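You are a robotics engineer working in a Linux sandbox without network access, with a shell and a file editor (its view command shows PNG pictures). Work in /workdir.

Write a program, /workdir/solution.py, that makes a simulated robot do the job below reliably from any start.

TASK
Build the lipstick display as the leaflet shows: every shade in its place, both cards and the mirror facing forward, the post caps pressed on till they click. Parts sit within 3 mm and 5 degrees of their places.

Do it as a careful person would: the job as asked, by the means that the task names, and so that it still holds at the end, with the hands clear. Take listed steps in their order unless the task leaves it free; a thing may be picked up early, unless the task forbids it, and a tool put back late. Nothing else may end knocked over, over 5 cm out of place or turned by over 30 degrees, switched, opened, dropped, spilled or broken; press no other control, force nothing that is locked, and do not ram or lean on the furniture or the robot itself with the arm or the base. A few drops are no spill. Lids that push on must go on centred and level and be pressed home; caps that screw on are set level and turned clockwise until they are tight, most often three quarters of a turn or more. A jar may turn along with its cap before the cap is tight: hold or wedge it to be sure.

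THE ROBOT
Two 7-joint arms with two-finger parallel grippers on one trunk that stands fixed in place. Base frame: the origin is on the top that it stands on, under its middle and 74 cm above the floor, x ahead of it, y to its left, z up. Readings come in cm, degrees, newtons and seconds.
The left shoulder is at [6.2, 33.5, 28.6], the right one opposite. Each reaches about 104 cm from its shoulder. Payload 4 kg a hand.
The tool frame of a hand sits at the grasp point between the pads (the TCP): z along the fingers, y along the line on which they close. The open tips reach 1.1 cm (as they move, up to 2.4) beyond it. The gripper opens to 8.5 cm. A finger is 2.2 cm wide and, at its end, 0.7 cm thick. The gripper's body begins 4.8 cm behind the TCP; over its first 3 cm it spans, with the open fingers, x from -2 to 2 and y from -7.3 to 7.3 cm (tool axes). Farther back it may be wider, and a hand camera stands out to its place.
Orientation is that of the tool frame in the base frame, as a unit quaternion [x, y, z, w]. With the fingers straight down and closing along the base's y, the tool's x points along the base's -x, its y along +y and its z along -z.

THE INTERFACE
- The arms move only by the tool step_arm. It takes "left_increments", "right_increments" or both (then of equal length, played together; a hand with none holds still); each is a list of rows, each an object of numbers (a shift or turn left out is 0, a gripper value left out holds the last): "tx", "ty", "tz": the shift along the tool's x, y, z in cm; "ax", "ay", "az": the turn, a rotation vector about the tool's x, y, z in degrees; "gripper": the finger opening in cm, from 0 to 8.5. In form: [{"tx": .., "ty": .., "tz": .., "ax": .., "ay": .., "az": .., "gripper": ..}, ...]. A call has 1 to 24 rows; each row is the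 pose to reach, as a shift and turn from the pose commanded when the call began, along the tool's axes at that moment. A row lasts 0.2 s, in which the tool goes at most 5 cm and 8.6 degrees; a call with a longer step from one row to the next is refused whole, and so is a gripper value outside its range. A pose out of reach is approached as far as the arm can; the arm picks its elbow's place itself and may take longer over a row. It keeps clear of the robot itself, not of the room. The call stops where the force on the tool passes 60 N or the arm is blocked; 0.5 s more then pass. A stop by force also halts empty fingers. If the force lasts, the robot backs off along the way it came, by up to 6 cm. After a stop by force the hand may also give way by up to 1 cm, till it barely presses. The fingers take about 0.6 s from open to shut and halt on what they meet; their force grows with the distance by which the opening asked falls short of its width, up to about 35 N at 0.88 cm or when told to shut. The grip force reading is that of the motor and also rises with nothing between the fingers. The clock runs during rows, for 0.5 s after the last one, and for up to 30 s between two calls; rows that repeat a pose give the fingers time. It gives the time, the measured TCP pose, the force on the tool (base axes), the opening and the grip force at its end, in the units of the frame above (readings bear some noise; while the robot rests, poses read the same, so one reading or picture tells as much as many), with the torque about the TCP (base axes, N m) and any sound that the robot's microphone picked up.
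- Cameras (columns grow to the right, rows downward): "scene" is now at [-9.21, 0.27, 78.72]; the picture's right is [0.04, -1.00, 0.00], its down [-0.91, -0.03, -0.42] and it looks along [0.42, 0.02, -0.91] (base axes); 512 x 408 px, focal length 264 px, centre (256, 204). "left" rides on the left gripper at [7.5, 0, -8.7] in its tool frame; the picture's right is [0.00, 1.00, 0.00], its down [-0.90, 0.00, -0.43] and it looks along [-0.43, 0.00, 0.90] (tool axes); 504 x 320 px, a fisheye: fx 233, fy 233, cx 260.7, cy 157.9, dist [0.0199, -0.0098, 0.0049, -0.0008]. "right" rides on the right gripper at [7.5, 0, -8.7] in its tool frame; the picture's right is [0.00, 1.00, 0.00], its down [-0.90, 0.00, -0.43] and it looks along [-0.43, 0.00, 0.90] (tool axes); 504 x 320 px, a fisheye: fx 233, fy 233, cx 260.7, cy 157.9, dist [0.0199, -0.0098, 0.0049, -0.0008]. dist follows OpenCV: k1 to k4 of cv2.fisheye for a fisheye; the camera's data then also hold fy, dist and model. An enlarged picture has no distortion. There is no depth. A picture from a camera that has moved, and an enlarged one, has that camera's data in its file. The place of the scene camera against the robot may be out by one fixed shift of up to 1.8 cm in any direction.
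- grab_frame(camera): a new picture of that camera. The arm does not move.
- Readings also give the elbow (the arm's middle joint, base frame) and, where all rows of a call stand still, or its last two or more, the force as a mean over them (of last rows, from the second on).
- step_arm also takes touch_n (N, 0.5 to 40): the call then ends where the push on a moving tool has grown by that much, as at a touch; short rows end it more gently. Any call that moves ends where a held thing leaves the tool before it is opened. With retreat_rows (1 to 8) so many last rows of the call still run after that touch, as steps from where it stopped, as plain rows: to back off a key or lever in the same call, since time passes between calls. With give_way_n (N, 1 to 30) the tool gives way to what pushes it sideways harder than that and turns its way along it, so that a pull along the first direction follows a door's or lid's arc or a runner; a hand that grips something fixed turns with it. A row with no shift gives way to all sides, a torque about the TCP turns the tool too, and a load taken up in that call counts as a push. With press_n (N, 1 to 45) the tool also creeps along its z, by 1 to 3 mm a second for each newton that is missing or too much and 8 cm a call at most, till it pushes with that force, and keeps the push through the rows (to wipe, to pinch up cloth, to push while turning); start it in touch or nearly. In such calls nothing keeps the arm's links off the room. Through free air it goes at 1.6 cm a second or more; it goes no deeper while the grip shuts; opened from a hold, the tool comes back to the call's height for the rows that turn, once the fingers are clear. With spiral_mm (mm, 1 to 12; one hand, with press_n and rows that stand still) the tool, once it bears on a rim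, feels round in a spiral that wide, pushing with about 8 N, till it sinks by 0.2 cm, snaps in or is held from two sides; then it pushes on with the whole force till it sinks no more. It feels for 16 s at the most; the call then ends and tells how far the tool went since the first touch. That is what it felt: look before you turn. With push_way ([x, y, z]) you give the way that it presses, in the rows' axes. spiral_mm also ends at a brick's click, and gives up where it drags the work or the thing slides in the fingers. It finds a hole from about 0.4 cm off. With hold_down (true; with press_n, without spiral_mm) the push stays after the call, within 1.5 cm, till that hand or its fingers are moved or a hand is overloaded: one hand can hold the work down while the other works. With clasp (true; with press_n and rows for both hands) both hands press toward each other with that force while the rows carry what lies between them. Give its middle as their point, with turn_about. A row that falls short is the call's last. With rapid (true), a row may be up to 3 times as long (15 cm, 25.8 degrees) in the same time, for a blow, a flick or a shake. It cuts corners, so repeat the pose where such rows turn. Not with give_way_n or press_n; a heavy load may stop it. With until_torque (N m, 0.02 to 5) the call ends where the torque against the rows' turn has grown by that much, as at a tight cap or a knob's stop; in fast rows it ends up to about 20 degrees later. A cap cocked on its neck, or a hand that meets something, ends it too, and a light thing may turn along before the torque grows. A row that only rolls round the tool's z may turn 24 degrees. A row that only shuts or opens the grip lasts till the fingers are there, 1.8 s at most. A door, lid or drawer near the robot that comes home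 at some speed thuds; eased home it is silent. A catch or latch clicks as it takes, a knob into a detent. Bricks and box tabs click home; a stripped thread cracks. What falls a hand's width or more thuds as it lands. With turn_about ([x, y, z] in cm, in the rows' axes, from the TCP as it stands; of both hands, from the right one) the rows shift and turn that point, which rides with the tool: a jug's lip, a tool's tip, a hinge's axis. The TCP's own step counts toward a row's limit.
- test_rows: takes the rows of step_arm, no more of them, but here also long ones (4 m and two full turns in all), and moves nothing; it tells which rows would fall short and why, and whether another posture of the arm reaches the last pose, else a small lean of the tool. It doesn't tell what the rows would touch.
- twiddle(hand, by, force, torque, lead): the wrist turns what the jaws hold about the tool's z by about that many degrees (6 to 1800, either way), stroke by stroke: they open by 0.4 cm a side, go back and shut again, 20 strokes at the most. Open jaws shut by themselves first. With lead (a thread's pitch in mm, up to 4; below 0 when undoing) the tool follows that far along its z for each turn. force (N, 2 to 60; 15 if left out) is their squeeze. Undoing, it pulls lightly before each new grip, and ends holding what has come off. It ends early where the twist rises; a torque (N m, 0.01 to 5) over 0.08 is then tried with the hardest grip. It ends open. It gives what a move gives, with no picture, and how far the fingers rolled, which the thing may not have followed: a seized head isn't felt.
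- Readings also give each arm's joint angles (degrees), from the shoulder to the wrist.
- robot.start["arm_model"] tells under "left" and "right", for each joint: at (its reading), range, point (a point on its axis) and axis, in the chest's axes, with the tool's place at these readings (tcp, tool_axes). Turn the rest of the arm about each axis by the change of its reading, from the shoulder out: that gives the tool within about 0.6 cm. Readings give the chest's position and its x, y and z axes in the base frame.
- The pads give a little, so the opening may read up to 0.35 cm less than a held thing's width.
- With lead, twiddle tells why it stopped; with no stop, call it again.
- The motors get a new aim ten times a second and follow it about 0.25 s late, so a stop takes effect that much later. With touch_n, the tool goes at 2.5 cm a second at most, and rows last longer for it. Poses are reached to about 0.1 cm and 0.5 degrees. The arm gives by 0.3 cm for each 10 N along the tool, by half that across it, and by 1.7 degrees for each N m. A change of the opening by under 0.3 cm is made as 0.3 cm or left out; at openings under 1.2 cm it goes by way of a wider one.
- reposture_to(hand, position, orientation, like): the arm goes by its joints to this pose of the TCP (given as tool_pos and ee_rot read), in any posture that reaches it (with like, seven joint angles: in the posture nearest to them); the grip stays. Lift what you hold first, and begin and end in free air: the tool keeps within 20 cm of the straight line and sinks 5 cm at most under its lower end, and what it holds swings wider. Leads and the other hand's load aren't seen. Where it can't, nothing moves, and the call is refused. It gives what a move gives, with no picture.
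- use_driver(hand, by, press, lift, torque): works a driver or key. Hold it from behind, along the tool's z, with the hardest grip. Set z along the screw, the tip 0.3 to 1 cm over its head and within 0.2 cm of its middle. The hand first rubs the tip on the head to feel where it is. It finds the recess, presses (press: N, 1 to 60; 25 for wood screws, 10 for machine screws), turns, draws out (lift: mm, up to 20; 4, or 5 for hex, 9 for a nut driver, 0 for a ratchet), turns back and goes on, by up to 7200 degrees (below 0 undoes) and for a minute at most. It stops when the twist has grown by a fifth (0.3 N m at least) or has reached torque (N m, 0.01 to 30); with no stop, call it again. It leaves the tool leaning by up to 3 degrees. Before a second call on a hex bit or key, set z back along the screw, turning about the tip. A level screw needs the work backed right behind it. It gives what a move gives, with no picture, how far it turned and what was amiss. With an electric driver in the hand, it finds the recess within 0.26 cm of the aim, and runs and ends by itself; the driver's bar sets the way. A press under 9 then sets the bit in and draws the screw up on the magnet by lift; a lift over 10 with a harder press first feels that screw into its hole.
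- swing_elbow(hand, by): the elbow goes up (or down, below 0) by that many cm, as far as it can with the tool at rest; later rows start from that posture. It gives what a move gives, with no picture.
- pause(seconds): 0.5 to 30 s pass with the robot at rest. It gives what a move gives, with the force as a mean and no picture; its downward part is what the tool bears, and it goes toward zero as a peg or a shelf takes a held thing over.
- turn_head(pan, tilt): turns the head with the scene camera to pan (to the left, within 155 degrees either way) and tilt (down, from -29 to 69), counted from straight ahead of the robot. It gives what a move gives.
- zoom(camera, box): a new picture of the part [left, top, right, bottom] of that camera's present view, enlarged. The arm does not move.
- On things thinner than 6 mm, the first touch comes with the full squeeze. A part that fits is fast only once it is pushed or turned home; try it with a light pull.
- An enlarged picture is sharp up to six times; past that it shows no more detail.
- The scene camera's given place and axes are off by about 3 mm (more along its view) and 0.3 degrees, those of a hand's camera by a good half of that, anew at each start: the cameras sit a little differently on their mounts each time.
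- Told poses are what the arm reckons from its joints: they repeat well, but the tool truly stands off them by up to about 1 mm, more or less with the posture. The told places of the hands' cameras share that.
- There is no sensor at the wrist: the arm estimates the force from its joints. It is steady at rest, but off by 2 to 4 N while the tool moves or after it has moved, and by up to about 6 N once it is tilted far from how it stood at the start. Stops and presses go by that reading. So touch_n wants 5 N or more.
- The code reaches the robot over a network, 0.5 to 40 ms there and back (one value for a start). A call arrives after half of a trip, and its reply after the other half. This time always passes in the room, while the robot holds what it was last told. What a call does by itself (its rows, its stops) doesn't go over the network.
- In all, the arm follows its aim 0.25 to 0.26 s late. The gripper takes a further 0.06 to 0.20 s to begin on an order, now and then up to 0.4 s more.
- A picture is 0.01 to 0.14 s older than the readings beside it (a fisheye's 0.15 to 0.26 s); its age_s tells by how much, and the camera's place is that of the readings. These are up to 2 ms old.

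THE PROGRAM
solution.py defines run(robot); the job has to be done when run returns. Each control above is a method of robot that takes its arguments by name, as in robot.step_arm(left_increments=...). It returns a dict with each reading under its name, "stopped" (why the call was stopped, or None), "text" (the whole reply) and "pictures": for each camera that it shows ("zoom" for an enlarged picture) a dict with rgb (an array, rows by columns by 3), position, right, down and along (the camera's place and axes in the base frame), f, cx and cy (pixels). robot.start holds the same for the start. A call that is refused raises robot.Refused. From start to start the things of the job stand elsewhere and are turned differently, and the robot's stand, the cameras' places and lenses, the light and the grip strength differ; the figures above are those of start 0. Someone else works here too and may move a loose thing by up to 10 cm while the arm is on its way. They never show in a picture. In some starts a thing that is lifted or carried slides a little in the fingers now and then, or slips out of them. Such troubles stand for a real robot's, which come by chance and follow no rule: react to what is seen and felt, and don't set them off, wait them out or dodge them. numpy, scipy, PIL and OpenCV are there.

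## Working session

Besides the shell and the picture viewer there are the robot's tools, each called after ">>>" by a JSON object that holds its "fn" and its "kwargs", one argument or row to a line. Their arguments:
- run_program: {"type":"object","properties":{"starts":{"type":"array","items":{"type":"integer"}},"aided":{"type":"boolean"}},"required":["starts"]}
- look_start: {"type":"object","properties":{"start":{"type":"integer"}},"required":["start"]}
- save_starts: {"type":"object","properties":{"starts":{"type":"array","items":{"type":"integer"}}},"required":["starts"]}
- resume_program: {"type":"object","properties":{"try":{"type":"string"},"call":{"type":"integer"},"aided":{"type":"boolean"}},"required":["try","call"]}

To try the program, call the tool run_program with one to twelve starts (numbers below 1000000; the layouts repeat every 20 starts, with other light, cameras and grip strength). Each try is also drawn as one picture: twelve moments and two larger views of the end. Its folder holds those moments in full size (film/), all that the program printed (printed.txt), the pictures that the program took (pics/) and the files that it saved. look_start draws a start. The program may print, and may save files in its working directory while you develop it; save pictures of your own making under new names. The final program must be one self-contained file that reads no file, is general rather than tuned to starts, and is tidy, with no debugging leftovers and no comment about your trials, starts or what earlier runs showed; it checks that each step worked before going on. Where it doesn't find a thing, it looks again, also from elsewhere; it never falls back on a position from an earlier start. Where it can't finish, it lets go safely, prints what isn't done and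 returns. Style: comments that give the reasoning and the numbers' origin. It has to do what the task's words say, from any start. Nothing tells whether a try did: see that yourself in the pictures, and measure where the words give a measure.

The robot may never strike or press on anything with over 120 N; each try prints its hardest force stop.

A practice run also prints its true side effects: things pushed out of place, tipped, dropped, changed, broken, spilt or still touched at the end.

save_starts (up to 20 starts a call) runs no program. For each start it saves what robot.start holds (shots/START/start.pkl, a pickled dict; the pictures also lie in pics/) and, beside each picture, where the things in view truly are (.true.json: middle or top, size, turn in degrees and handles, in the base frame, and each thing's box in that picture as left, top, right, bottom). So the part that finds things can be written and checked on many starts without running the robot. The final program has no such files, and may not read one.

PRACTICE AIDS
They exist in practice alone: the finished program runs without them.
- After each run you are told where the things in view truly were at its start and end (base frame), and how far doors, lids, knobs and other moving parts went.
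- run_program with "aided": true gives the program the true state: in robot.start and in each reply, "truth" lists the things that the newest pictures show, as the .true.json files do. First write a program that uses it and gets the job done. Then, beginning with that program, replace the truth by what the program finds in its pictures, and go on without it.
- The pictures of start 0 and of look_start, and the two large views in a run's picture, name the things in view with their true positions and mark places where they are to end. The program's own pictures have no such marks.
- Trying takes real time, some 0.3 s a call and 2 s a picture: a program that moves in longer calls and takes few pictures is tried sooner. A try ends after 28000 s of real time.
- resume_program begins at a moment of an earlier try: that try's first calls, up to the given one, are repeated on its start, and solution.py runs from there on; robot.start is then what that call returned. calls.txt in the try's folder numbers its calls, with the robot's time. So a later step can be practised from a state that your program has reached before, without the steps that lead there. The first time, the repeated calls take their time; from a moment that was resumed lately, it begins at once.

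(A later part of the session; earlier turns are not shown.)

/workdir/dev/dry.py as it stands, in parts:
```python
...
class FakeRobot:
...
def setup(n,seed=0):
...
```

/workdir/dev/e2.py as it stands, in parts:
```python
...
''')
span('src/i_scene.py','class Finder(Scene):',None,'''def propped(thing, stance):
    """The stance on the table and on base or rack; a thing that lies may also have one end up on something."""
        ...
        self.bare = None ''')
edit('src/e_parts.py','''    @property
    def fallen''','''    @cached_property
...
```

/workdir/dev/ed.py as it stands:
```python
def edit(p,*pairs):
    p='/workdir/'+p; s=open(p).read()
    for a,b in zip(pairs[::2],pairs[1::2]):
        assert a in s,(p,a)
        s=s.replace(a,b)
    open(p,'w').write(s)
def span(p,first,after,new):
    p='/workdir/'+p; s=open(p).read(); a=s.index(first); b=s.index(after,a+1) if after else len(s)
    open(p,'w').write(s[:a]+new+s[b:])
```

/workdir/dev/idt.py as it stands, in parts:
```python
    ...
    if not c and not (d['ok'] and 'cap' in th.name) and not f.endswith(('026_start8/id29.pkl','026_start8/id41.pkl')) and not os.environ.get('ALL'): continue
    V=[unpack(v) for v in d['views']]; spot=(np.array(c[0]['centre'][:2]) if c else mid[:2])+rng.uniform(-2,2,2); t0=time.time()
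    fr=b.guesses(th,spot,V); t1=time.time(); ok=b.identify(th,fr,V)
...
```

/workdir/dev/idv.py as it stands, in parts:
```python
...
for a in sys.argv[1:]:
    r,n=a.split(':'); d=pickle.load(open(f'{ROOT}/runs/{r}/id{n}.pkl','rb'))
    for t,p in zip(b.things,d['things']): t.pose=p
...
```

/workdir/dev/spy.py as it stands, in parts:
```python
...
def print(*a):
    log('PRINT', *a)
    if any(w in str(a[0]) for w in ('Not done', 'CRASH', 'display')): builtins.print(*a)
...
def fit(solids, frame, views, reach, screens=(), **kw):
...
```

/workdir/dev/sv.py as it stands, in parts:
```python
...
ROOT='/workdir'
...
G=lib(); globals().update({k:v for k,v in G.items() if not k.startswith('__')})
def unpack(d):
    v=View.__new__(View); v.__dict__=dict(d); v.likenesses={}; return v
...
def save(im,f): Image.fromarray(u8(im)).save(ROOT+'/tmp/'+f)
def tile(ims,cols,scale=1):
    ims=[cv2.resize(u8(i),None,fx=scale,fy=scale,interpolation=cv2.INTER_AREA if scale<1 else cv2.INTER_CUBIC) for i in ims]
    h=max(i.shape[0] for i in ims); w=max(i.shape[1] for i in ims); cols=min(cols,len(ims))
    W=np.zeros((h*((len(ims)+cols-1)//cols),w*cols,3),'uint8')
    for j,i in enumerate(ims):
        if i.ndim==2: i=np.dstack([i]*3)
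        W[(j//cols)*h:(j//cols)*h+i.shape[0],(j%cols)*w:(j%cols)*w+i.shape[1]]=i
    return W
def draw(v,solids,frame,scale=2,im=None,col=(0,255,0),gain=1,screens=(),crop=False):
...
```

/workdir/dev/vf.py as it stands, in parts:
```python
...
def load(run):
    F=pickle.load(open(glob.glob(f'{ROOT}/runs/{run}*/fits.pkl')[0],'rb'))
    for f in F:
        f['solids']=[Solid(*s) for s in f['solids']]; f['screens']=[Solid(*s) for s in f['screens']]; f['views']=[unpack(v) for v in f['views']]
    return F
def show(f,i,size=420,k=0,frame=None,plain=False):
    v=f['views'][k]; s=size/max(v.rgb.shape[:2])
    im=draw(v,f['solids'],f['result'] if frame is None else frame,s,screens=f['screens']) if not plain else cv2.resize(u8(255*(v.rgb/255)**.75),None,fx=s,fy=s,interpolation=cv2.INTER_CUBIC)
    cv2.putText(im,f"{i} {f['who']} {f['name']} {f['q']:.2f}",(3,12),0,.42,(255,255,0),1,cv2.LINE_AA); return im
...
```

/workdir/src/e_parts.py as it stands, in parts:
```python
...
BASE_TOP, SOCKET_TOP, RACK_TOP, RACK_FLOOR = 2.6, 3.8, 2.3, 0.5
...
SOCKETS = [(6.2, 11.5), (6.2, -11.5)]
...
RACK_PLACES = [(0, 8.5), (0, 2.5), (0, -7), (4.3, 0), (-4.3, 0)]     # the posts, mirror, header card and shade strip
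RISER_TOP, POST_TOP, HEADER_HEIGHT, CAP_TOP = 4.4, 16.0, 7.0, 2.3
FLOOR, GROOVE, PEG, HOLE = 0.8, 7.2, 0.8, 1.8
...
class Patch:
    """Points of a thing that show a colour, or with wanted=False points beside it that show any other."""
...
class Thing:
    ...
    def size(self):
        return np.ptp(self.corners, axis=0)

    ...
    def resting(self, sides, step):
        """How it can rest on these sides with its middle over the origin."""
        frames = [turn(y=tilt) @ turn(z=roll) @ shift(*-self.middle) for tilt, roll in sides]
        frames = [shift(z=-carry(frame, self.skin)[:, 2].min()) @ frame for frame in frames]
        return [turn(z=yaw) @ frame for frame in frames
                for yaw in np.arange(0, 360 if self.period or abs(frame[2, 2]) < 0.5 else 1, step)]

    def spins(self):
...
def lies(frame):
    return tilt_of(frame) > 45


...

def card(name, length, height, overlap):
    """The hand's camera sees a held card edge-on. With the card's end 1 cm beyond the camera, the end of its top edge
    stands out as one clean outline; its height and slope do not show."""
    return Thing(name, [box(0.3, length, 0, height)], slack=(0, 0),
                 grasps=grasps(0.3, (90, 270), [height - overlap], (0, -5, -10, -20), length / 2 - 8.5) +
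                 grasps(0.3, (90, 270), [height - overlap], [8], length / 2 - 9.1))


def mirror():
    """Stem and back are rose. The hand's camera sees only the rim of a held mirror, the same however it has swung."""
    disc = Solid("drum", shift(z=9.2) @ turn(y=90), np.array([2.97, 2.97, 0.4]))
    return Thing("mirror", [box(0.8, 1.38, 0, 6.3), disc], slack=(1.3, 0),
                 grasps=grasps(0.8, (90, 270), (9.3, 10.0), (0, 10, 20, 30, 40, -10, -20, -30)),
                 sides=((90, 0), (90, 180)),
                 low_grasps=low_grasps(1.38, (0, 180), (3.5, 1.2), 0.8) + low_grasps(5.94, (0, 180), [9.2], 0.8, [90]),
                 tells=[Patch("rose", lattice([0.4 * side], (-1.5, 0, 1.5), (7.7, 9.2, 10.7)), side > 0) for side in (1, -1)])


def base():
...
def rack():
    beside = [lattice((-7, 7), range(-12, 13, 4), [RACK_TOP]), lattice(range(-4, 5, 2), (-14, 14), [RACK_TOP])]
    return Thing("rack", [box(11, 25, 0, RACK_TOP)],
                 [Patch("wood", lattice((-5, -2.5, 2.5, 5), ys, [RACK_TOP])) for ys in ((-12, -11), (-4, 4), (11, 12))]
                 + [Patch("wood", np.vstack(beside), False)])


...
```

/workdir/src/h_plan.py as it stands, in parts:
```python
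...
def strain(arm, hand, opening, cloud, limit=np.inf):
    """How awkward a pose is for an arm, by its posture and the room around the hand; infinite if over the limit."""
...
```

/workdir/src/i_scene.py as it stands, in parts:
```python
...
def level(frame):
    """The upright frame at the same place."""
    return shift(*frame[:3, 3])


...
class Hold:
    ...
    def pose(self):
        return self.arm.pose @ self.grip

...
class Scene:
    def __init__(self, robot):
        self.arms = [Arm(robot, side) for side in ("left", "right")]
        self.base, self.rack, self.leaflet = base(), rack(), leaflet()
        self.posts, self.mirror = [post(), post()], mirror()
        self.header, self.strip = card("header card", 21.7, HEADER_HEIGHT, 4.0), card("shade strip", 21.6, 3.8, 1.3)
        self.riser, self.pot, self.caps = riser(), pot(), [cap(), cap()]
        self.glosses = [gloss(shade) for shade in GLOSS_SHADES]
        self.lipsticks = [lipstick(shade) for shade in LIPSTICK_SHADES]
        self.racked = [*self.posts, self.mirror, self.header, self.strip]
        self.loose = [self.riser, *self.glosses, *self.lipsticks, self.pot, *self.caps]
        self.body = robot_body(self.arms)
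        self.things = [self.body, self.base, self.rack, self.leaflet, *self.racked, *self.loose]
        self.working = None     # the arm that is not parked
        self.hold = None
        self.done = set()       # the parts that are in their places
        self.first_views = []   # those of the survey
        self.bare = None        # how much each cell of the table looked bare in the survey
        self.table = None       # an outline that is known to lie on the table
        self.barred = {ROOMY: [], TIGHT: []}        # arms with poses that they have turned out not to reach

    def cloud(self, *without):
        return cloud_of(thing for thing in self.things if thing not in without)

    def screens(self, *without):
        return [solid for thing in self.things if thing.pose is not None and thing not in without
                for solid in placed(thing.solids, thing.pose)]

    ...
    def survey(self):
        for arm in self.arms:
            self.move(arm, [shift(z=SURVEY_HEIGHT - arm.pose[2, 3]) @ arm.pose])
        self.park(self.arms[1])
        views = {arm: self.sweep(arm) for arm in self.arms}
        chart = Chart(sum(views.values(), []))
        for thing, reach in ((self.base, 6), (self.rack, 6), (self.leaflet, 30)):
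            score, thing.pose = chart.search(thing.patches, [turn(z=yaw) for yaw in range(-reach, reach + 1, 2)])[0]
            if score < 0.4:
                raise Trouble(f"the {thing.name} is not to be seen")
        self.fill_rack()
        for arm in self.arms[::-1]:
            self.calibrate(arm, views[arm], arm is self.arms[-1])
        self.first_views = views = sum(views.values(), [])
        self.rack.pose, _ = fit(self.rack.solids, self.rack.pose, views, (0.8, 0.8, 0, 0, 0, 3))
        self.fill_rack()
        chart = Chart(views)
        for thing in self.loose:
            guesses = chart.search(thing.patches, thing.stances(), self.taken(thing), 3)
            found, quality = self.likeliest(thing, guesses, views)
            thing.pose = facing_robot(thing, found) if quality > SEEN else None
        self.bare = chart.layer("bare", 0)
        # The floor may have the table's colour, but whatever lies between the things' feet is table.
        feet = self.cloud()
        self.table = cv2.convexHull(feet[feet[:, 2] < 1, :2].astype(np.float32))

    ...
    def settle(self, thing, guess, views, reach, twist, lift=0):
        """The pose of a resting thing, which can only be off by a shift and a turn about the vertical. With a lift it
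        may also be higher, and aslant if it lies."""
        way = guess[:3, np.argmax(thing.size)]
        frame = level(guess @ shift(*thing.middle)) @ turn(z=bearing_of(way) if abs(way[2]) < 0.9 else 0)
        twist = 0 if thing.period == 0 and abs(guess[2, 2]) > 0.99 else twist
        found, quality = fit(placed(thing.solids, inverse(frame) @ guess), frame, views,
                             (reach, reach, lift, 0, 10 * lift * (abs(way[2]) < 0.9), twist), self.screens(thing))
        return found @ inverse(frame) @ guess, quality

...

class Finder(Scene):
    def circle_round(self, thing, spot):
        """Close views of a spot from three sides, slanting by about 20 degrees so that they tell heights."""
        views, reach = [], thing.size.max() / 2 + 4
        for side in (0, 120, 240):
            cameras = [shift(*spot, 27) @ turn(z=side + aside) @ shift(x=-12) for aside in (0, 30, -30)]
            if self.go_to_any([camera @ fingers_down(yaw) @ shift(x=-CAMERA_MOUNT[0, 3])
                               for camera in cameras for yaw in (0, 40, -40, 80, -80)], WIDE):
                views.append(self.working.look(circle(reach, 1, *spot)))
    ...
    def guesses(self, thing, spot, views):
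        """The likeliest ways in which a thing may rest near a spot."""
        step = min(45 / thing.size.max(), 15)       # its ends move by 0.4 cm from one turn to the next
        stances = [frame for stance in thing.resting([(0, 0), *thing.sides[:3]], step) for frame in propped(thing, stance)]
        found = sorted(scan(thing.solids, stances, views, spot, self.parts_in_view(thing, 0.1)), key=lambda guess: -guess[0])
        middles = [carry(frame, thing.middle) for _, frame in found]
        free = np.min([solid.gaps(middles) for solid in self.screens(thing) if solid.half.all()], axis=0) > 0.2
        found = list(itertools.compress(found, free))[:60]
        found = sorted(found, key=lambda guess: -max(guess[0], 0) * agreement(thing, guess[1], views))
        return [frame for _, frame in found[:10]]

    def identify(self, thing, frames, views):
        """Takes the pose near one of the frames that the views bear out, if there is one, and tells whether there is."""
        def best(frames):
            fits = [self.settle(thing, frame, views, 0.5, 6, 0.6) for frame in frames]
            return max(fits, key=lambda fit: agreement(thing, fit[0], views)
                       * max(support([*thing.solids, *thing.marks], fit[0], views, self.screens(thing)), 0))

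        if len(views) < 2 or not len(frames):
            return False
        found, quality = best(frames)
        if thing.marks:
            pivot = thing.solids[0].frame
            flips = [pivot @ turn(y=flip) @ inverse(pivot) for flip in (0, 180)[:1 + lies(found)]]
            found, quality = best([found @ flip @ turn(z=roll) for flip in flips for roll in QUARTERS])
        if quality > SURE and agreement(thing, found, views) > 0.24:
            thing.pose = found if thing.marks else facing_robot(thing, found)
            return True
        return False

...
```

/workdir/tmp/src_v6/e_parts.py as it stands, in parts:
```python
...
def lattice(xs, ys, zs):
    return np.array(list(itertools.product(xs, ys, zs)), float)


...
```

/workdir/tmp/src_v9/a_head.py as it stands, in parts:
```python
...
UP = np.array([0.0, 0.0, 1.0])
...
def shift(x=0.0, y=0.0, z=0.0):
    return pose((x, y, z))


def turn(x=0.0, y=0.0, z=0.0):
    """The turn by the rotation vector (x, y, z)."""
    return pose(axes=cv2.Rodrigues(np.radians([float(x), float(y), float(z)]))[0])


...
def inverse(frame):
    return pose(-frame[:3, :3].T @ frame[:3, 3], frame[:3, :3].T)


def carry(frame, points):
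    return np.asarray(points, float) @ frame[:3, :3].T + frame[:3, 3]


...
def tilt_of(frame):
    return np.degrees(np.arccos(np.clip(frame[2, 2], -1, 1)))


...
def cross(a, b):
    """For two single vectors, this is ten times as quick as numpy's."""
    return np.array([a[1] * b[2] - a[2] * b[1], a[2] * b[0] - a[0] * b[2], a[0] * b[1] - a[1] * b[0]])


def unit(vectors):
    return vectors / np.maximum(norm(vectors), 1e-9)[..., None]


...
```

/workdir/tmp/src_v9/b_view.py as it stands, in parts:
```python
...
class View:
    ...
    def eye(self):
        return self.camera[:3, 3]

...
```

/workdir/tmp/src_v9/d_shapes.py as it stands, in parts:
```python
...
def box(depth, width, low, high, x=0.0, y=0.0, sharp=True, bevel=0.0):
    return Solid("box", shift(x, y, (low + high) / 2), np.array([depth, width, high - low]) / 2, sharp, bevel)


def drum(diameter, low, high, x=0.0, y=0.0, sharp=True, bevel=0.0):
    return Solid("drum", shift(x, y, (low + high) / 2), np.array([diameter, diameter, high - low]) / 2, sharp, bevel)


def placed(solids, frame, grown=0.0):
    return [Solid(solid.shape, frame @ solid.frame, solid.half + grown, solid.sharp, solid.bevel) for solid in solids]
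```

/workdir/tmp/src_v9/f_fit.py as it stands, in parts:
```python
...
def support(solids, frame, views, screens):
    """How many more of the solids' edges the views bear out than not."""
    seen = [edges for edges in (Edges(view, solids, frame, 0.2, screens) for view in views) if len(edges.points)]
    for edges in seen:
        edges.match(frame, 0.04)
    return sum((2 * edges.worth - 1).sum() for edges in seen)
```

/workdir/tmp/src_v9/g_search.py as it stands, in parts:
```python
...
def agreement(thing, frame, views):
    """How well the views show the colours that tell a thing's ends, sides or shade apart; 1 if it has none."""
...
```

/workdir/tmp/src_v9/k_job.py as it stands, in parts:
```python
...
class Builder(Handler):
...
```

View /workdir/tmp/a.png

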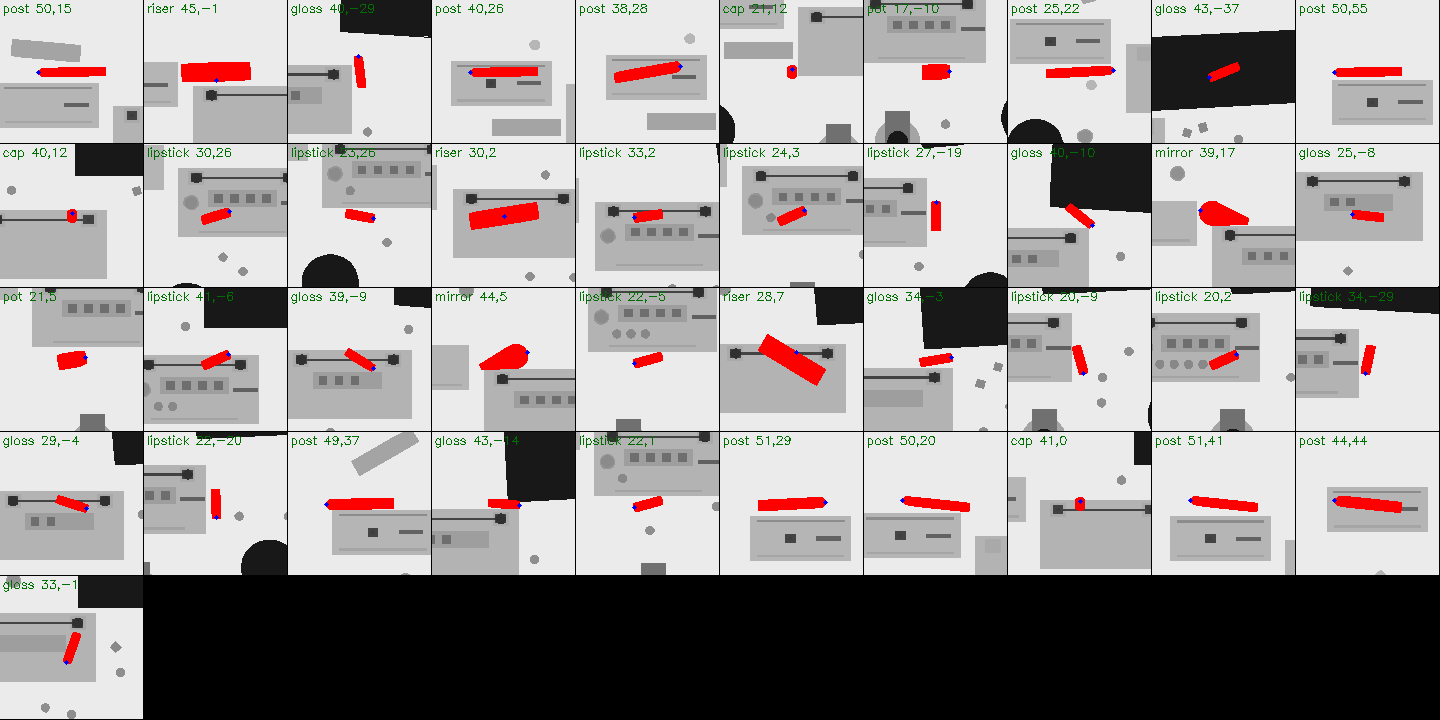

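```bash
cd /workdir/dev && cp -r ../src ../tmp/src_v10 && cat > e_tmp.py <<'EOF'
from ed import *
span('src/e_parts.py','def card(','def mirror(','''def card(name, length, height, overlap, row, swatches):
    """The hand's camera sees a held card edge-on. With the card's end 1 cm beyond the camera, the end of its top edge
    stands out as one clean outline; its height and slope do not show. The swatches are printed at the height row on
    its face, and its back is blank."""
    end, ys = length / 2, np.array(list(swatches.values()))
    tells = [Patch(shade, lattice([-0.15], (y - 0.2, y + 0.2), (row - 0.1, row + 0.1))) for shade, y in swatches.items()] + \\
        [Patch("tinted", lattice([0.15], sign * ys, [z]), False) for sign, z in ((-1, row), (1, height - row))]
    return Thing(name, [box(0.3, length, 0, height)], slack=(0, 0), tells=tells,
                 sides=[(tilt, 0) for tilt in (45, 68, 90, 112, 135)],
                 grasps=grasps(0.3, (90, 270), [height - overlap], (0, -5, -10, -20), end - 8.5) +
                 grasps(0.3, (90, 270), [height - overlap], [8], end - 9.1),
                 low_grasps=[grasp for offset, pitches in ((end - 8.5, (0, -20)), (-2, (0, 20, -20)), (-6, (0, 20, 40)))
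                             for grasp in grasps(0.3, (90, 270), [height - 1.3], pitches, offset)])


''')
edit('src/i_scene.py','''        self.header, self.strip = card("header card", 21.7, HEADER_HEIGHT, 4.0), card("shade strip", 21.6, 3.8, 1.3)
''','''        self.header = card("header card", 21.7, 7.0, 4.0, 2.6, {"red": -2, "purple": -6})
        self.strip = card("shade strip", 21.6, 3.8, 1.3, 3.25, {"red": 9, "purple": -1.8})
''','fit(self.rack.solids, self.rack.pose','fit(self.rack.solids[:1], self.rack.pose',
'''        found, quality = fit(placed(thing.solids, inverse(frame) @ guess), frame, views,
                             (reach, reach, lift, 0, 10 * lift * (abs(way[2]) < 0.9), twist), self.screens(thing))''',
'''        slants = lift * np.array([20 * thing.flat, 10 * (abs(way[2]) < 0.9)])
        found, quality = fit(placed(thing.solids, inverse(frame) @ guess), frame, views,
                             (reach, reach, lift, *slants, twist), self.screens(thing))''',
'[(0, 0), *thing.sides[:3]]','[(0, 0), *thing.sides]',
'''        found = list(itertools.compress(found, free))[:60]
''','''        found = [(score, as_printed(thing, frame, views)) for score, frame in list(itertools.compress(found, free))[:60]]
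''','''            fits = [self.settle(thing, frame, views, 0.5, 6, 0.6) for frame in frames]
''','''            fits = [self.settle(thing, frame, views, 0.5, 6, 0.6) for frame in frames]
            fits = [(as_printed(thing, frame, views), quality) for frame, quality in fits]
''','''class Finder(Scene):''','''def as_printed(thing, frame, views):
    """Of the four poses that give a card the same shape, the one that its print agrees with. A blank back leaves two
    of them; a card more likely tips over than spins round, so in doubt its ends stay where they were."""
    if not thing.flat:
        return frame
    twins = [frame @ thing.flipped(*axis) for axis in ((0, 0, 0), (0, 1, 0), (1, 0, 0), (0, 0, 1))]
    return twins[np.argmax([agreement(thing, twin, views) for twin in twins] * np.array([1.1, 1.08, 1, 1]))]


class Finder(Scene):''','''            pivot = thing.solids[0].frame
            flips = [pivot @ turn(y=flip) @ inverse(pivot) for flip in (0, 180)[:1 + lies(found)]]
''','''            flips = [thing.flipped(0, flip, 0) for flip in (0, 1)[:1 + lies(found)]]
''')
edit('src/e_parts.py','RISER_TOP, POST_TOP, HEADER_HEIGHT, CAP_TOP = 4.4, 16.0, 7.0, 2.3','RISER_TOP, POST_TOP, CAP_TOP = 4.4, 16.0, 2.3',
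'''        return [turn(z=yaw) @ frame for frame in frames
                for yaw in np.arange(0, 360 if self.period or abs(frame[2, 2]) < 0.5 else 1, step)]
''','''        yaws = np.arange(-90, 90 if self.flat else 270, step)       # print aside, half a turn leaves a card the same
        return [turn(z=yaw) @ frame for frame in frames for yaw in (yaws if self.period or abs(frame[2, 2]) < 0.5 else [0])]

    def flipped(self, *axis):
        """Half a turn about this axis through the middle of its body."""
        return self.solids[0].frame @ turn(*np.multiply(axis, 180)) @ inverse(self.solids[0].frame)
''','''    return Thing("rack", [box(11, 25, 0, RACK_TOP)],
''','''    bolts = [drum(1.2, RACK_TOP, 2.8, y=y, sharp=False) for y in (11.3, -11.3)]
    return Thing("rack", [box(11, 25, 0, RACK_TOP), *bolts] + [box(0.42, 21.9, RACK_TOP, RACK_TOP, x) for x in (4.3, -4.3)],
''')
EOF
python3 e_tmp.py; cat > idc.py <<'EOF'
from sv import *
FIT=G["fit"]; import dry,time; G["fit"]=FIT
from dataclasses import replace
b=Builder(dry.FakeRobot(0)); ims=[]
for a in sys.argv[1:]:
    r,n=a.split(':'); d=pickle.load(open(f'{ROOT}/runs/{r}/id{n}.pkl','rb'))
    for t,p in zip(b.things,d['things']): t.pose=p
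    th=b.things[d['index']]; th.pose=None; V=[unpack(v) for v in d['views']]; t0=time.time()
    spot=d['spot'] if d.get('spot') is not None else carry(d['guess'],th.middle)[:2]
    fr=b.guesses(th,spot[:2],V); ok=b.identify(th,fr,V); F=th.pose if ok else fr[0]
    c=[(o['centre'],o['tilt'],o['yaw']) for o in d['truth'] or [] if all(w in o['name'].split() for w in th.name.split())]
    print(a,th.name,ok,carry(F,th.middle).round(1),round(tilt_of(F)),'x',F[:3,0].round(1),'y',F[:3,1].round(1),c,np.round([agreement(replace(th,tells=[p]),F,V) for p in th.tells],2),'q',round(b.settle(th,F,V,.1,1)[1],2),round(time.time()-t0),flush=True)
    for v in (V*3)[:3]: im=draw(v,th.solids,F,1.5,crop=30); ims.append(cv2.resize(im,None,fx=330/max(im.shape),fy=330/max(im.shape)))
save(tile(ims,3),'a.png')
EOF
rm -f ../tmp/a.png; python3 idc.py 035_start45:0 035_start45:1 033_start37:0 033_start37:1
```

```text
035_start45:0 header card True [50.4 51.6  1.6] 109 x [-0.3 -0.  -0.9] y [-0.  1. -0.] [([50.3, 51.6, 1.4], 111, -90.0)] [0.36 0.55 1.   1.  ] q 0.78 15
035_start45:1 header card True [49.9 51.6  1.7] 103 x [-0.2  0.  -1. ] y [-0.  1.  0.] [([50.3, 51.6, 1.4], 111, -90.0)] [0.97 0.56 1.   1.  ] q 0.72 16
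033_start37:0 header card True [26.6 29.9  0.1] 89 x [ 0. -0.  1.] y [-0.  1.  0.] [([26.7, 30.1, 0.2], 90, -90.0)] [1.   1.   0.94 0.15] q 0.79 17
033_start37:1 shade strip True [17.  25.2  0.2] 90 x [ 0. -0. -1.] y [-0.  1. -0.] [([17.1, 25.1, 0.2], 90, -90.0)] [0.82 0.95 1.   1.  ] q 0.79 14
```

View /workdir/tmp/a.png

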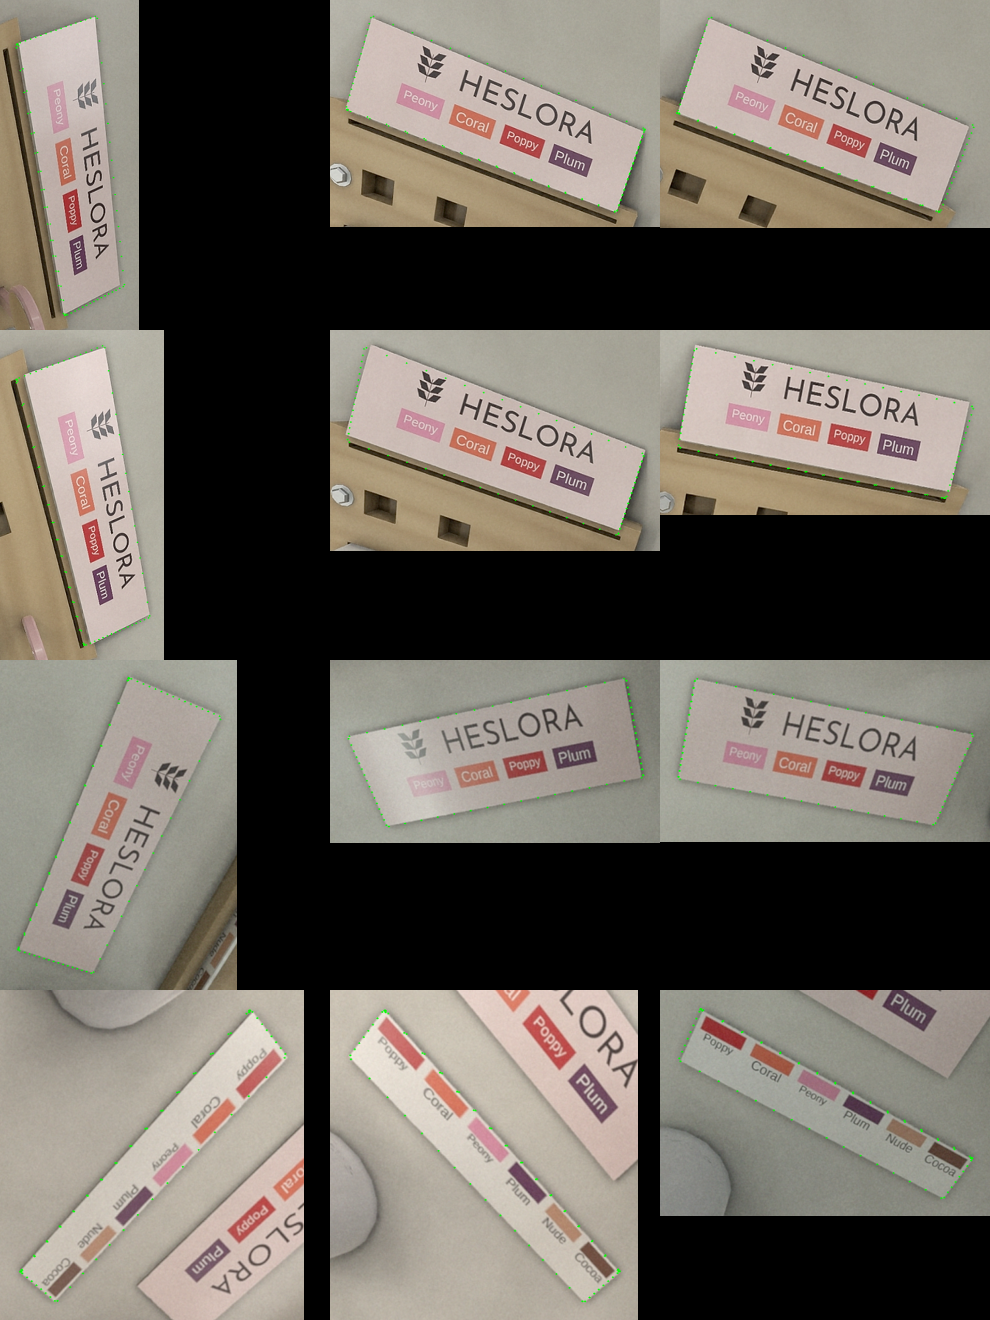

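```bash
cd /workdir/dev && export OMP_NUM_THREADS=1 OPENBLAS_NUM_THREADS=1; sed -i "s/spot=(np.array(c\[0\]/spot=(np.array(c[0]/" idt.py; (python3 idt.py post,mirror,pot,cap,riser 026 027 034 035 > ../tmp/i_old1.txt 2>&1 & python3 idt.py gloss,lipstick 026 027 034 035 > ../tmp/i_old2.txt 2>&1; wait); wc -l ../tmp/i_old?.txt
cat > e_tmp.py <<'EOF'
from ed import *
span('src/e_parts.py','    end, ys = length / 2','    return Thing(name, [box(0.3','''    end, ys = length / 2, np.add.outer(swatches, (-1, 0, 1)).ravel()
    tells = [Patch("tinted", lattice([x], ys, (z - 0.15, z + 0.15)), x < 0)
             for x, z in ((-0.15, row), (0.15, row), (0.15, height - row))]
''')
edit('src/i_scene.py','{"red": -2, "purple": -6}','(6, 2, -2, -6)','{"red": 9, "purple": -1.8}','(9, 5.4, 1.8, -1.8, -5.4, -9)',
'''            return max(fits, key=lambda fit: agreement(thing, fit[0], views)
                       * max(support([*thing.solids, *thing.marks], fit[0], views, self.screens(thing)), 0))
''','''            return max(fits, key=lambda fit: agreement(thing, fit[0], views) * self.evidence(thing, fit[0], views))
''','''    def identify(self''','''    def evidence(self, thing, frame, views):
        """How many edges speak for a pose: the thing's own that show, and those of base and rack that it would hide
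        and that do not show."""
        screens, fixed = self.screens(thing), self.screens(*self.racked, *self.loose, self.body, self.leaflet)
        hidden = support(fixed, np.eye(4), views, screens) - \\
            support(fixed, np.eye(4), views, screens + placed(thing.solids, frame))
        return max(support([*thing.solids, *thing.marks], frame, views, screens) - hidden, 0)

    def identify(self''')
EOF
python3 e_tmp.py;  python3 idc.py 035_start45:0 035_start45:1 033_start37:0 033_start37:1
```

```text
  31 ../tmp/i_old1.txt
  68 ../tmp/i_old2.txt
  99 total
035_start45:0 header card True [50.4 51.6  1.6] 109 x [-0.3 -0.  -0.9] y [-0.  1. -0.] [([50.3, 51.6, 1.4], 111, -90.0)] [0.92 1.   1.  ] q 0.78 14
035_start45:1 header card True [50.3 51.6  1.4] 111 x [-0.4  0.  -0.9] y [-0.  1.  0.] [([50.3, 51.6, 1.4], 111, -90.0)] [0.93 1.   1.  ] q 0.88 14
033_start37:0 header card True [26.6 29.9  0.1] 91 x [-0.  0. -1.] y [-0.  1.  0.] [([26.7, 30.1, 0.2], 90, -90.0)] [0.83 1.   1.  ] q 0.79 15
033_start37:1 shade strip True [17.  25.2  0.2] 90 x [ 0. -0. -1.] y [-0.  1. -0.] [([17.1, 25.1, 0.2], 90, -90.0)] [0.95 1.   1.  ] q 0.79 13
```

```bash
cd /workdir/dev && export OMP_NUM_THREADS=1 OPENBLAS_NUM_THREADS=1; (python3 idt.py post,mirror,pot,cap,riser 026 027 034 035 > ../tmp/i_new1.txt 2>&1; python3 idt.py gloss,lipstick 026 027 034 035 > ../tmp/i_new2.txt 2>&1) &
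cat > sc1.py <<'EOF'
from dry import *
for n in range(20):
    b=setup(n,0); out=f'{n} {b.rack.pose[:2,3].round()}'
    for p,s,y in zip(b.posts,SOCKETS,(0,180)): p.pose=b.base.pose@shift(*s,FLOOR)
    for th in (b.header,b.strip):
        if th is b.strip:
            b.header.pose=b.base.pose@shift(6.2,0,9.6); b.mirror.pose=b.base.pose@shift(0,-12.8,.8)
            for t in b.glosses+b.caps+[b.riser]: t.pose=None
        h=th.size[2]; cloud=b.cloud(th)
        for side in (-1,1):
            out+=' |'
            for slope in (45,60):
                cnt=0
                for dy in (0,):
                    F=b.rack.pose@shift(side*(5.5-.13*h),dy,RACK_TOP+.15)@turn(y=90*side)@shift(z=-h/2)
                    R=level(F)@turn(*slope*unit(cross(F[:3,2],UP)))@pose(axes=F[:3,:3]); up=R[:3,0]*np.sign(R[2,0])
                    for g in th.low_grasps:
                        goal=R@g.hand; start=shift(*(carry(F,h*UP)-carry(R,h*UP)+1.55*up))@goal
                        cnt+=any(max(strain(a,H,4.0,cloud) for H in (start@shift(z=-4),start,goal))<np.inf for a in b.arms)
                out+=f' {cnt:2}'
    print(out)
EOF
python3 sc1.py
```

```text
0 [42. 32.] |  0  0 |  2 16 |  0  5 |  2 16
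1 [42. 21.] |  3  0 |  0  0 |  4  6 |  5 16
2 [37. 26.] |  0  0 | 12 15 |  1  3 | 15 16
3 [42. 32.] |  0  0 |  2 16 |  0  5 |  2 16
4 [33. 27.] |  0  0 | 11 12 |  0  2 | 16 16
5 [42. 51.] |  0  0 |  2 14 |  2  4 |  5 16
6 [37. 32.] |  0  0 | 11 16 |  0  2 | 16 16
7 [37. 36.] |  0  0 | 11 12 |  0  1 | 12 13
8 [42. 31.] |  0  0 |  0  4 |  0  4 |  1 16
9 [37. 26.] |  0  0 |  4  4 |  1  3 |  4  4
10 [42. 31.] |  0  0 |  2 16 |  0  4 |  2 16
11 [42. 32.] |  0  0 |  0  5 |  0  5 |  0  5
12 [42. 26.] |  1  0 |  1 16 |  1  5 |  2 16
13 [32. 41.] |  0  0 | 16 16 |  0  1 | 16 16
14 [42. 22.] |  1  0 |  0  5 |  2  4 |  4 16
15 [32. 31.] |  0  0 |  7  8 |  0  1 |  7 10
16 [42. 31.] |  0  0 |  0 16 |  0  3 |  2 16
17 [42. 31.] |  0  0 |  1  9 |  0  4 |  2 16
18 [42. 26.] |  0  0 |  1 16 |  1  5 |  2 16
19 [42. 41.] |  0  0 |  1 16 |  0  3 |  2 16
```

```bash
cd /workdir && grep -h "NOTE" runs/03[6-9]_start46/log.txt runs/04[0-2]_start46/log.txt | cut -c1-220; python3 -c "
import pickle;s=pickle.load(open('runs/035_start46/state355.pkl','rb'));print(s['poses'][2].round(2))"
```

```text
[21 407s] NOTE dropped header card 1.7 [42.18 26.08 20.15] yaw 0.0 tilt 0.4
[45 431s] NOTE dropped shade strip 0.8 [33.34 28.81 20.12] yaw 0.0 tilt 0.4
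[53 441s] NOTE [('header card', [40.4, 28.3, 2.5], 90, -79.0), ('shade strip', [35.3, 31.4, 2.7], 87, -96.0), ('round mirror', [37.0, 24.5, 6.6], 0, -91.0)]
[21 406s] NOTE dropped header card 0.9 [41.9  29.3  20.11] yaw 0.1 tilt 0.5
[45 429s] NOTE dropped shade strip 0.7 [33.27 29.63 20.1 ] yaw 0.1 tilt 0.5
[54 439s] NOTE [('header card', [41.4, 31.5, 4.0], 2, -90.0), ('shade strip', [34.7, 31.5, 2.5], 90, -90.0), ('round mirror', [37.0, 24.5, 6.6], 0, -90.0)]
[22 409s] NOTE dropped header card 2.6 [42.43 21.87 20.12] yaw 0.0 tilt 0.5
[46 432s] NOTE dropped shade strip 1.4 [33.65 27.07 19.99] yaw 0.1 tilt 0.6
[54 441s] NOTE [('header card', [40.9, 26.4, 2.5], 90, -85.0), ('shade strip', [28.1, 29.5, 0.2], 90, -90.0), ('round mirror', [37.0, 24.5, 6.6], 0, -90.0)]
[21 406s] NOTE dropped header card 0.7 [41.62 30.13 20.12] yaw 0.0 tilt 0.5
[46 433s] NOTE dropped shade strip 4.2 [32.68 16.14 20.16] yaw -0.0 tilt 0.5
[54 442s] NOTE [('header card', [45.4, 31.3, 1.4], 111, -90.0), ('shade strip', [33.4, 19.0, 11.6], 48, -90.0), ('round mirror', [37.0, 24.5, 6.6], 0, -90.0)]
[22 409s] NOTE dropped header card 3.2 [42.29 19.34 20.24] yaw 0.1 tilt 0.6
[46 434s] NOTE dropped shade strip 1.7 [33.94 25.62 20.02] yaw 0.1 tilt 0.5
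[55 445s] NOTE [('header card', [41.0, 24.4, 2.5], 90, -90.0), ('shade strip', [34.8, 27.8, 2.5], 90, -94.0), ('round mirror', [37.0, 24.5, 6.6], 0, -90.0)]
[21 406s] NOTE dropped header card 0.0 [41.38 31.58 16.9 ] yaw -0.1 tilt 0.5
[46 430s] NOTE dropped shade strip 2.6 [33.83 21.75 19.93] yaw 0.0 tilt 0.5
[55 441s] NOTE [('header card', [41.3, 31.5, 4.0], 0, -90.0), ('shade strip', [34.7, 23.7, 2.6], 90, -90.0), ('round mirror', [37.0, 24.5, 6.6], 0, -90.0)]
[[ 1.    0.    0.   36.88]
 [-0.    1.    0.   31.57]
 [ 0.    0.    1.    0.  ]
 [ 0.    0.    0.    1.  ]]
```

```bash
cd /workdir/dev && sleep 420; cat ../tmp/i_old?.txt | cut -d' ' -f1-12 > ../tmp/o.txt; cat ../tmp/i_new?.txt | cut -d' ' -f1-12 > ../tmp/n.txt; wc -l ../tmp/o.txt ../tmp/n.txt; diff <(cat ../tmp/i_old?.txt | sed 's/ agree.*//') <(cat ../tmp/i_new?.txt | sed 's/ agree.*//') | grep '^[<>]' | cut -c1-110 | head -40
```

```text
  99 ../tmp/o.txt
  44 ../tmp/n.txt
 143 total
< 026 2/id43 mirror True [-0.2 -0.   0. ] 0 0 old False
> 026 2/id43 mirror True [-0.1 -0.   0. ] 0 0 old False
< 026 5/id19 red gloss False [-0.8 -3.9  0. ] 90 90 old False
< 026 5/id21 pink gloss True [-0.1  0.   0.1] 0 0 old 0.0 0.0
< 026 5/id23 purple lipstick False [ 0.  -0.2  0. ] 0 0 old 0.0 0.0
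< 026 5/id55 red lipstick False [ 0.5  0.5 -1.9] 54 90 old False
< 026 5/id56 red lipstick False [ 0.3  0.6 -1.9] 54 90 old False
< 026 5/id57 red lipstick False [ 0.5  0.4 -1.9] 54 90 old False
< 026 5/id58 red lipstick False [ 0.5  0.6 -1.9] 54 90 old False
< 026 5/id60 red lipstick False [ 0.1  0.1 -2.5] 90 90 old False
< 026 5/id62 purple lipstick True [-0.2 -0.1 -0.1] 91 90 old 0.0 0.0
< 026 5/id64 red lipstick False [ 0.4  0.4 -1.9] 54 90 old False
< 026 5/id65 red lipstick False [ 0.3  0.5 -1.9] 54 90 old False
< 026 5/id67 red lipstick False [ 0.5  0.5 -1.9] 54 90 old False
< 026 5/id68 red lipstick False [ 0.5  0.4 -1.9] 54 90 old False
< 026 5/id70 purple lipstick True [-0.  -0.1  0.2] 86 86 old False
< 026 5/id71 purple lipstick True [-0.  -0.1  0.1] 86 86 old False
< 026 5/id72 purple lipstick True [-0.  -0.1  0.1] 86 86 old False
< 026 5/id73 purple lipstick True [-0.  -0.1  0.1] 86 86 old False
< 026 5/id74 purple lipstick True [-0.  -0.1  0. ] 87 86 old False
< 026 5/id75 purple lipstick True [-0. -0.  0.] 87 86 old False
< 026 5/id76 purple lipstick True [-0.  -0.1  0. ] 86 86 old False
< 026 5/id83 pink gloss False [ 0.4  0.2 -2.1] 126 90 old False
< 026 5/id84 pink gloss False [-0.1 -0.  -2.1] 126 90 old False
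< 026 5/id86 pink gloss False [ 0.5  0.1 -2.1] 126 90 old False
< 026 5/id88 pink gloss False [-0.2 -0.  -2.1] 54 90 old False
< 026 5/id92 red gloss False [ 3.  -2.9 -0.6] 100 90 old False
< 026 5/id94 pink gloss False [ 0.3  0.2 -2.1] 126 90 old False
< 026 5/id95 pink gloss False [ 0.4 -0.  -2.1] 126 90 old False
< 026 5/id97 pink gloss False [ 0.4  0.2 -2.1] 126 90 old False
< 026 5/id98 pink gloss False [ 0.5  0.1 -2.1] 126 90 old False
< 026 5/id105 red gloss False [ 3.1 -2.9 -0.6] 100 90 old False
< 026 5/id135 red lipstick False [-1.2 -0.9 -2.6] 0 90 old False
< 026 5/id136 red lipstick False [ 0.3  0.3 -1.9] 54 90 old False
< 026 5/id137 red lipstick False [-0.3 -0.1 -1.9] 126 90 old False
< 026 5/id138 red lipstick False [ 0.3  0.3 -1.9] 54 90 old False
< 026 5/id142 purple lipstick True [-0.  0. -0.] 92 90 old 0.0 0.0
< 026 5/id144 red lipstick False [ 0.2  0.3 -1.9] 54 90 old False
< 026 5/id145 red lipstick False [ 0.4  0.3 -1.9] 54 90 old False
< 026 5/id146 red lipstick False [-0.3 -0.1 -1.9] 126 90 old False
```

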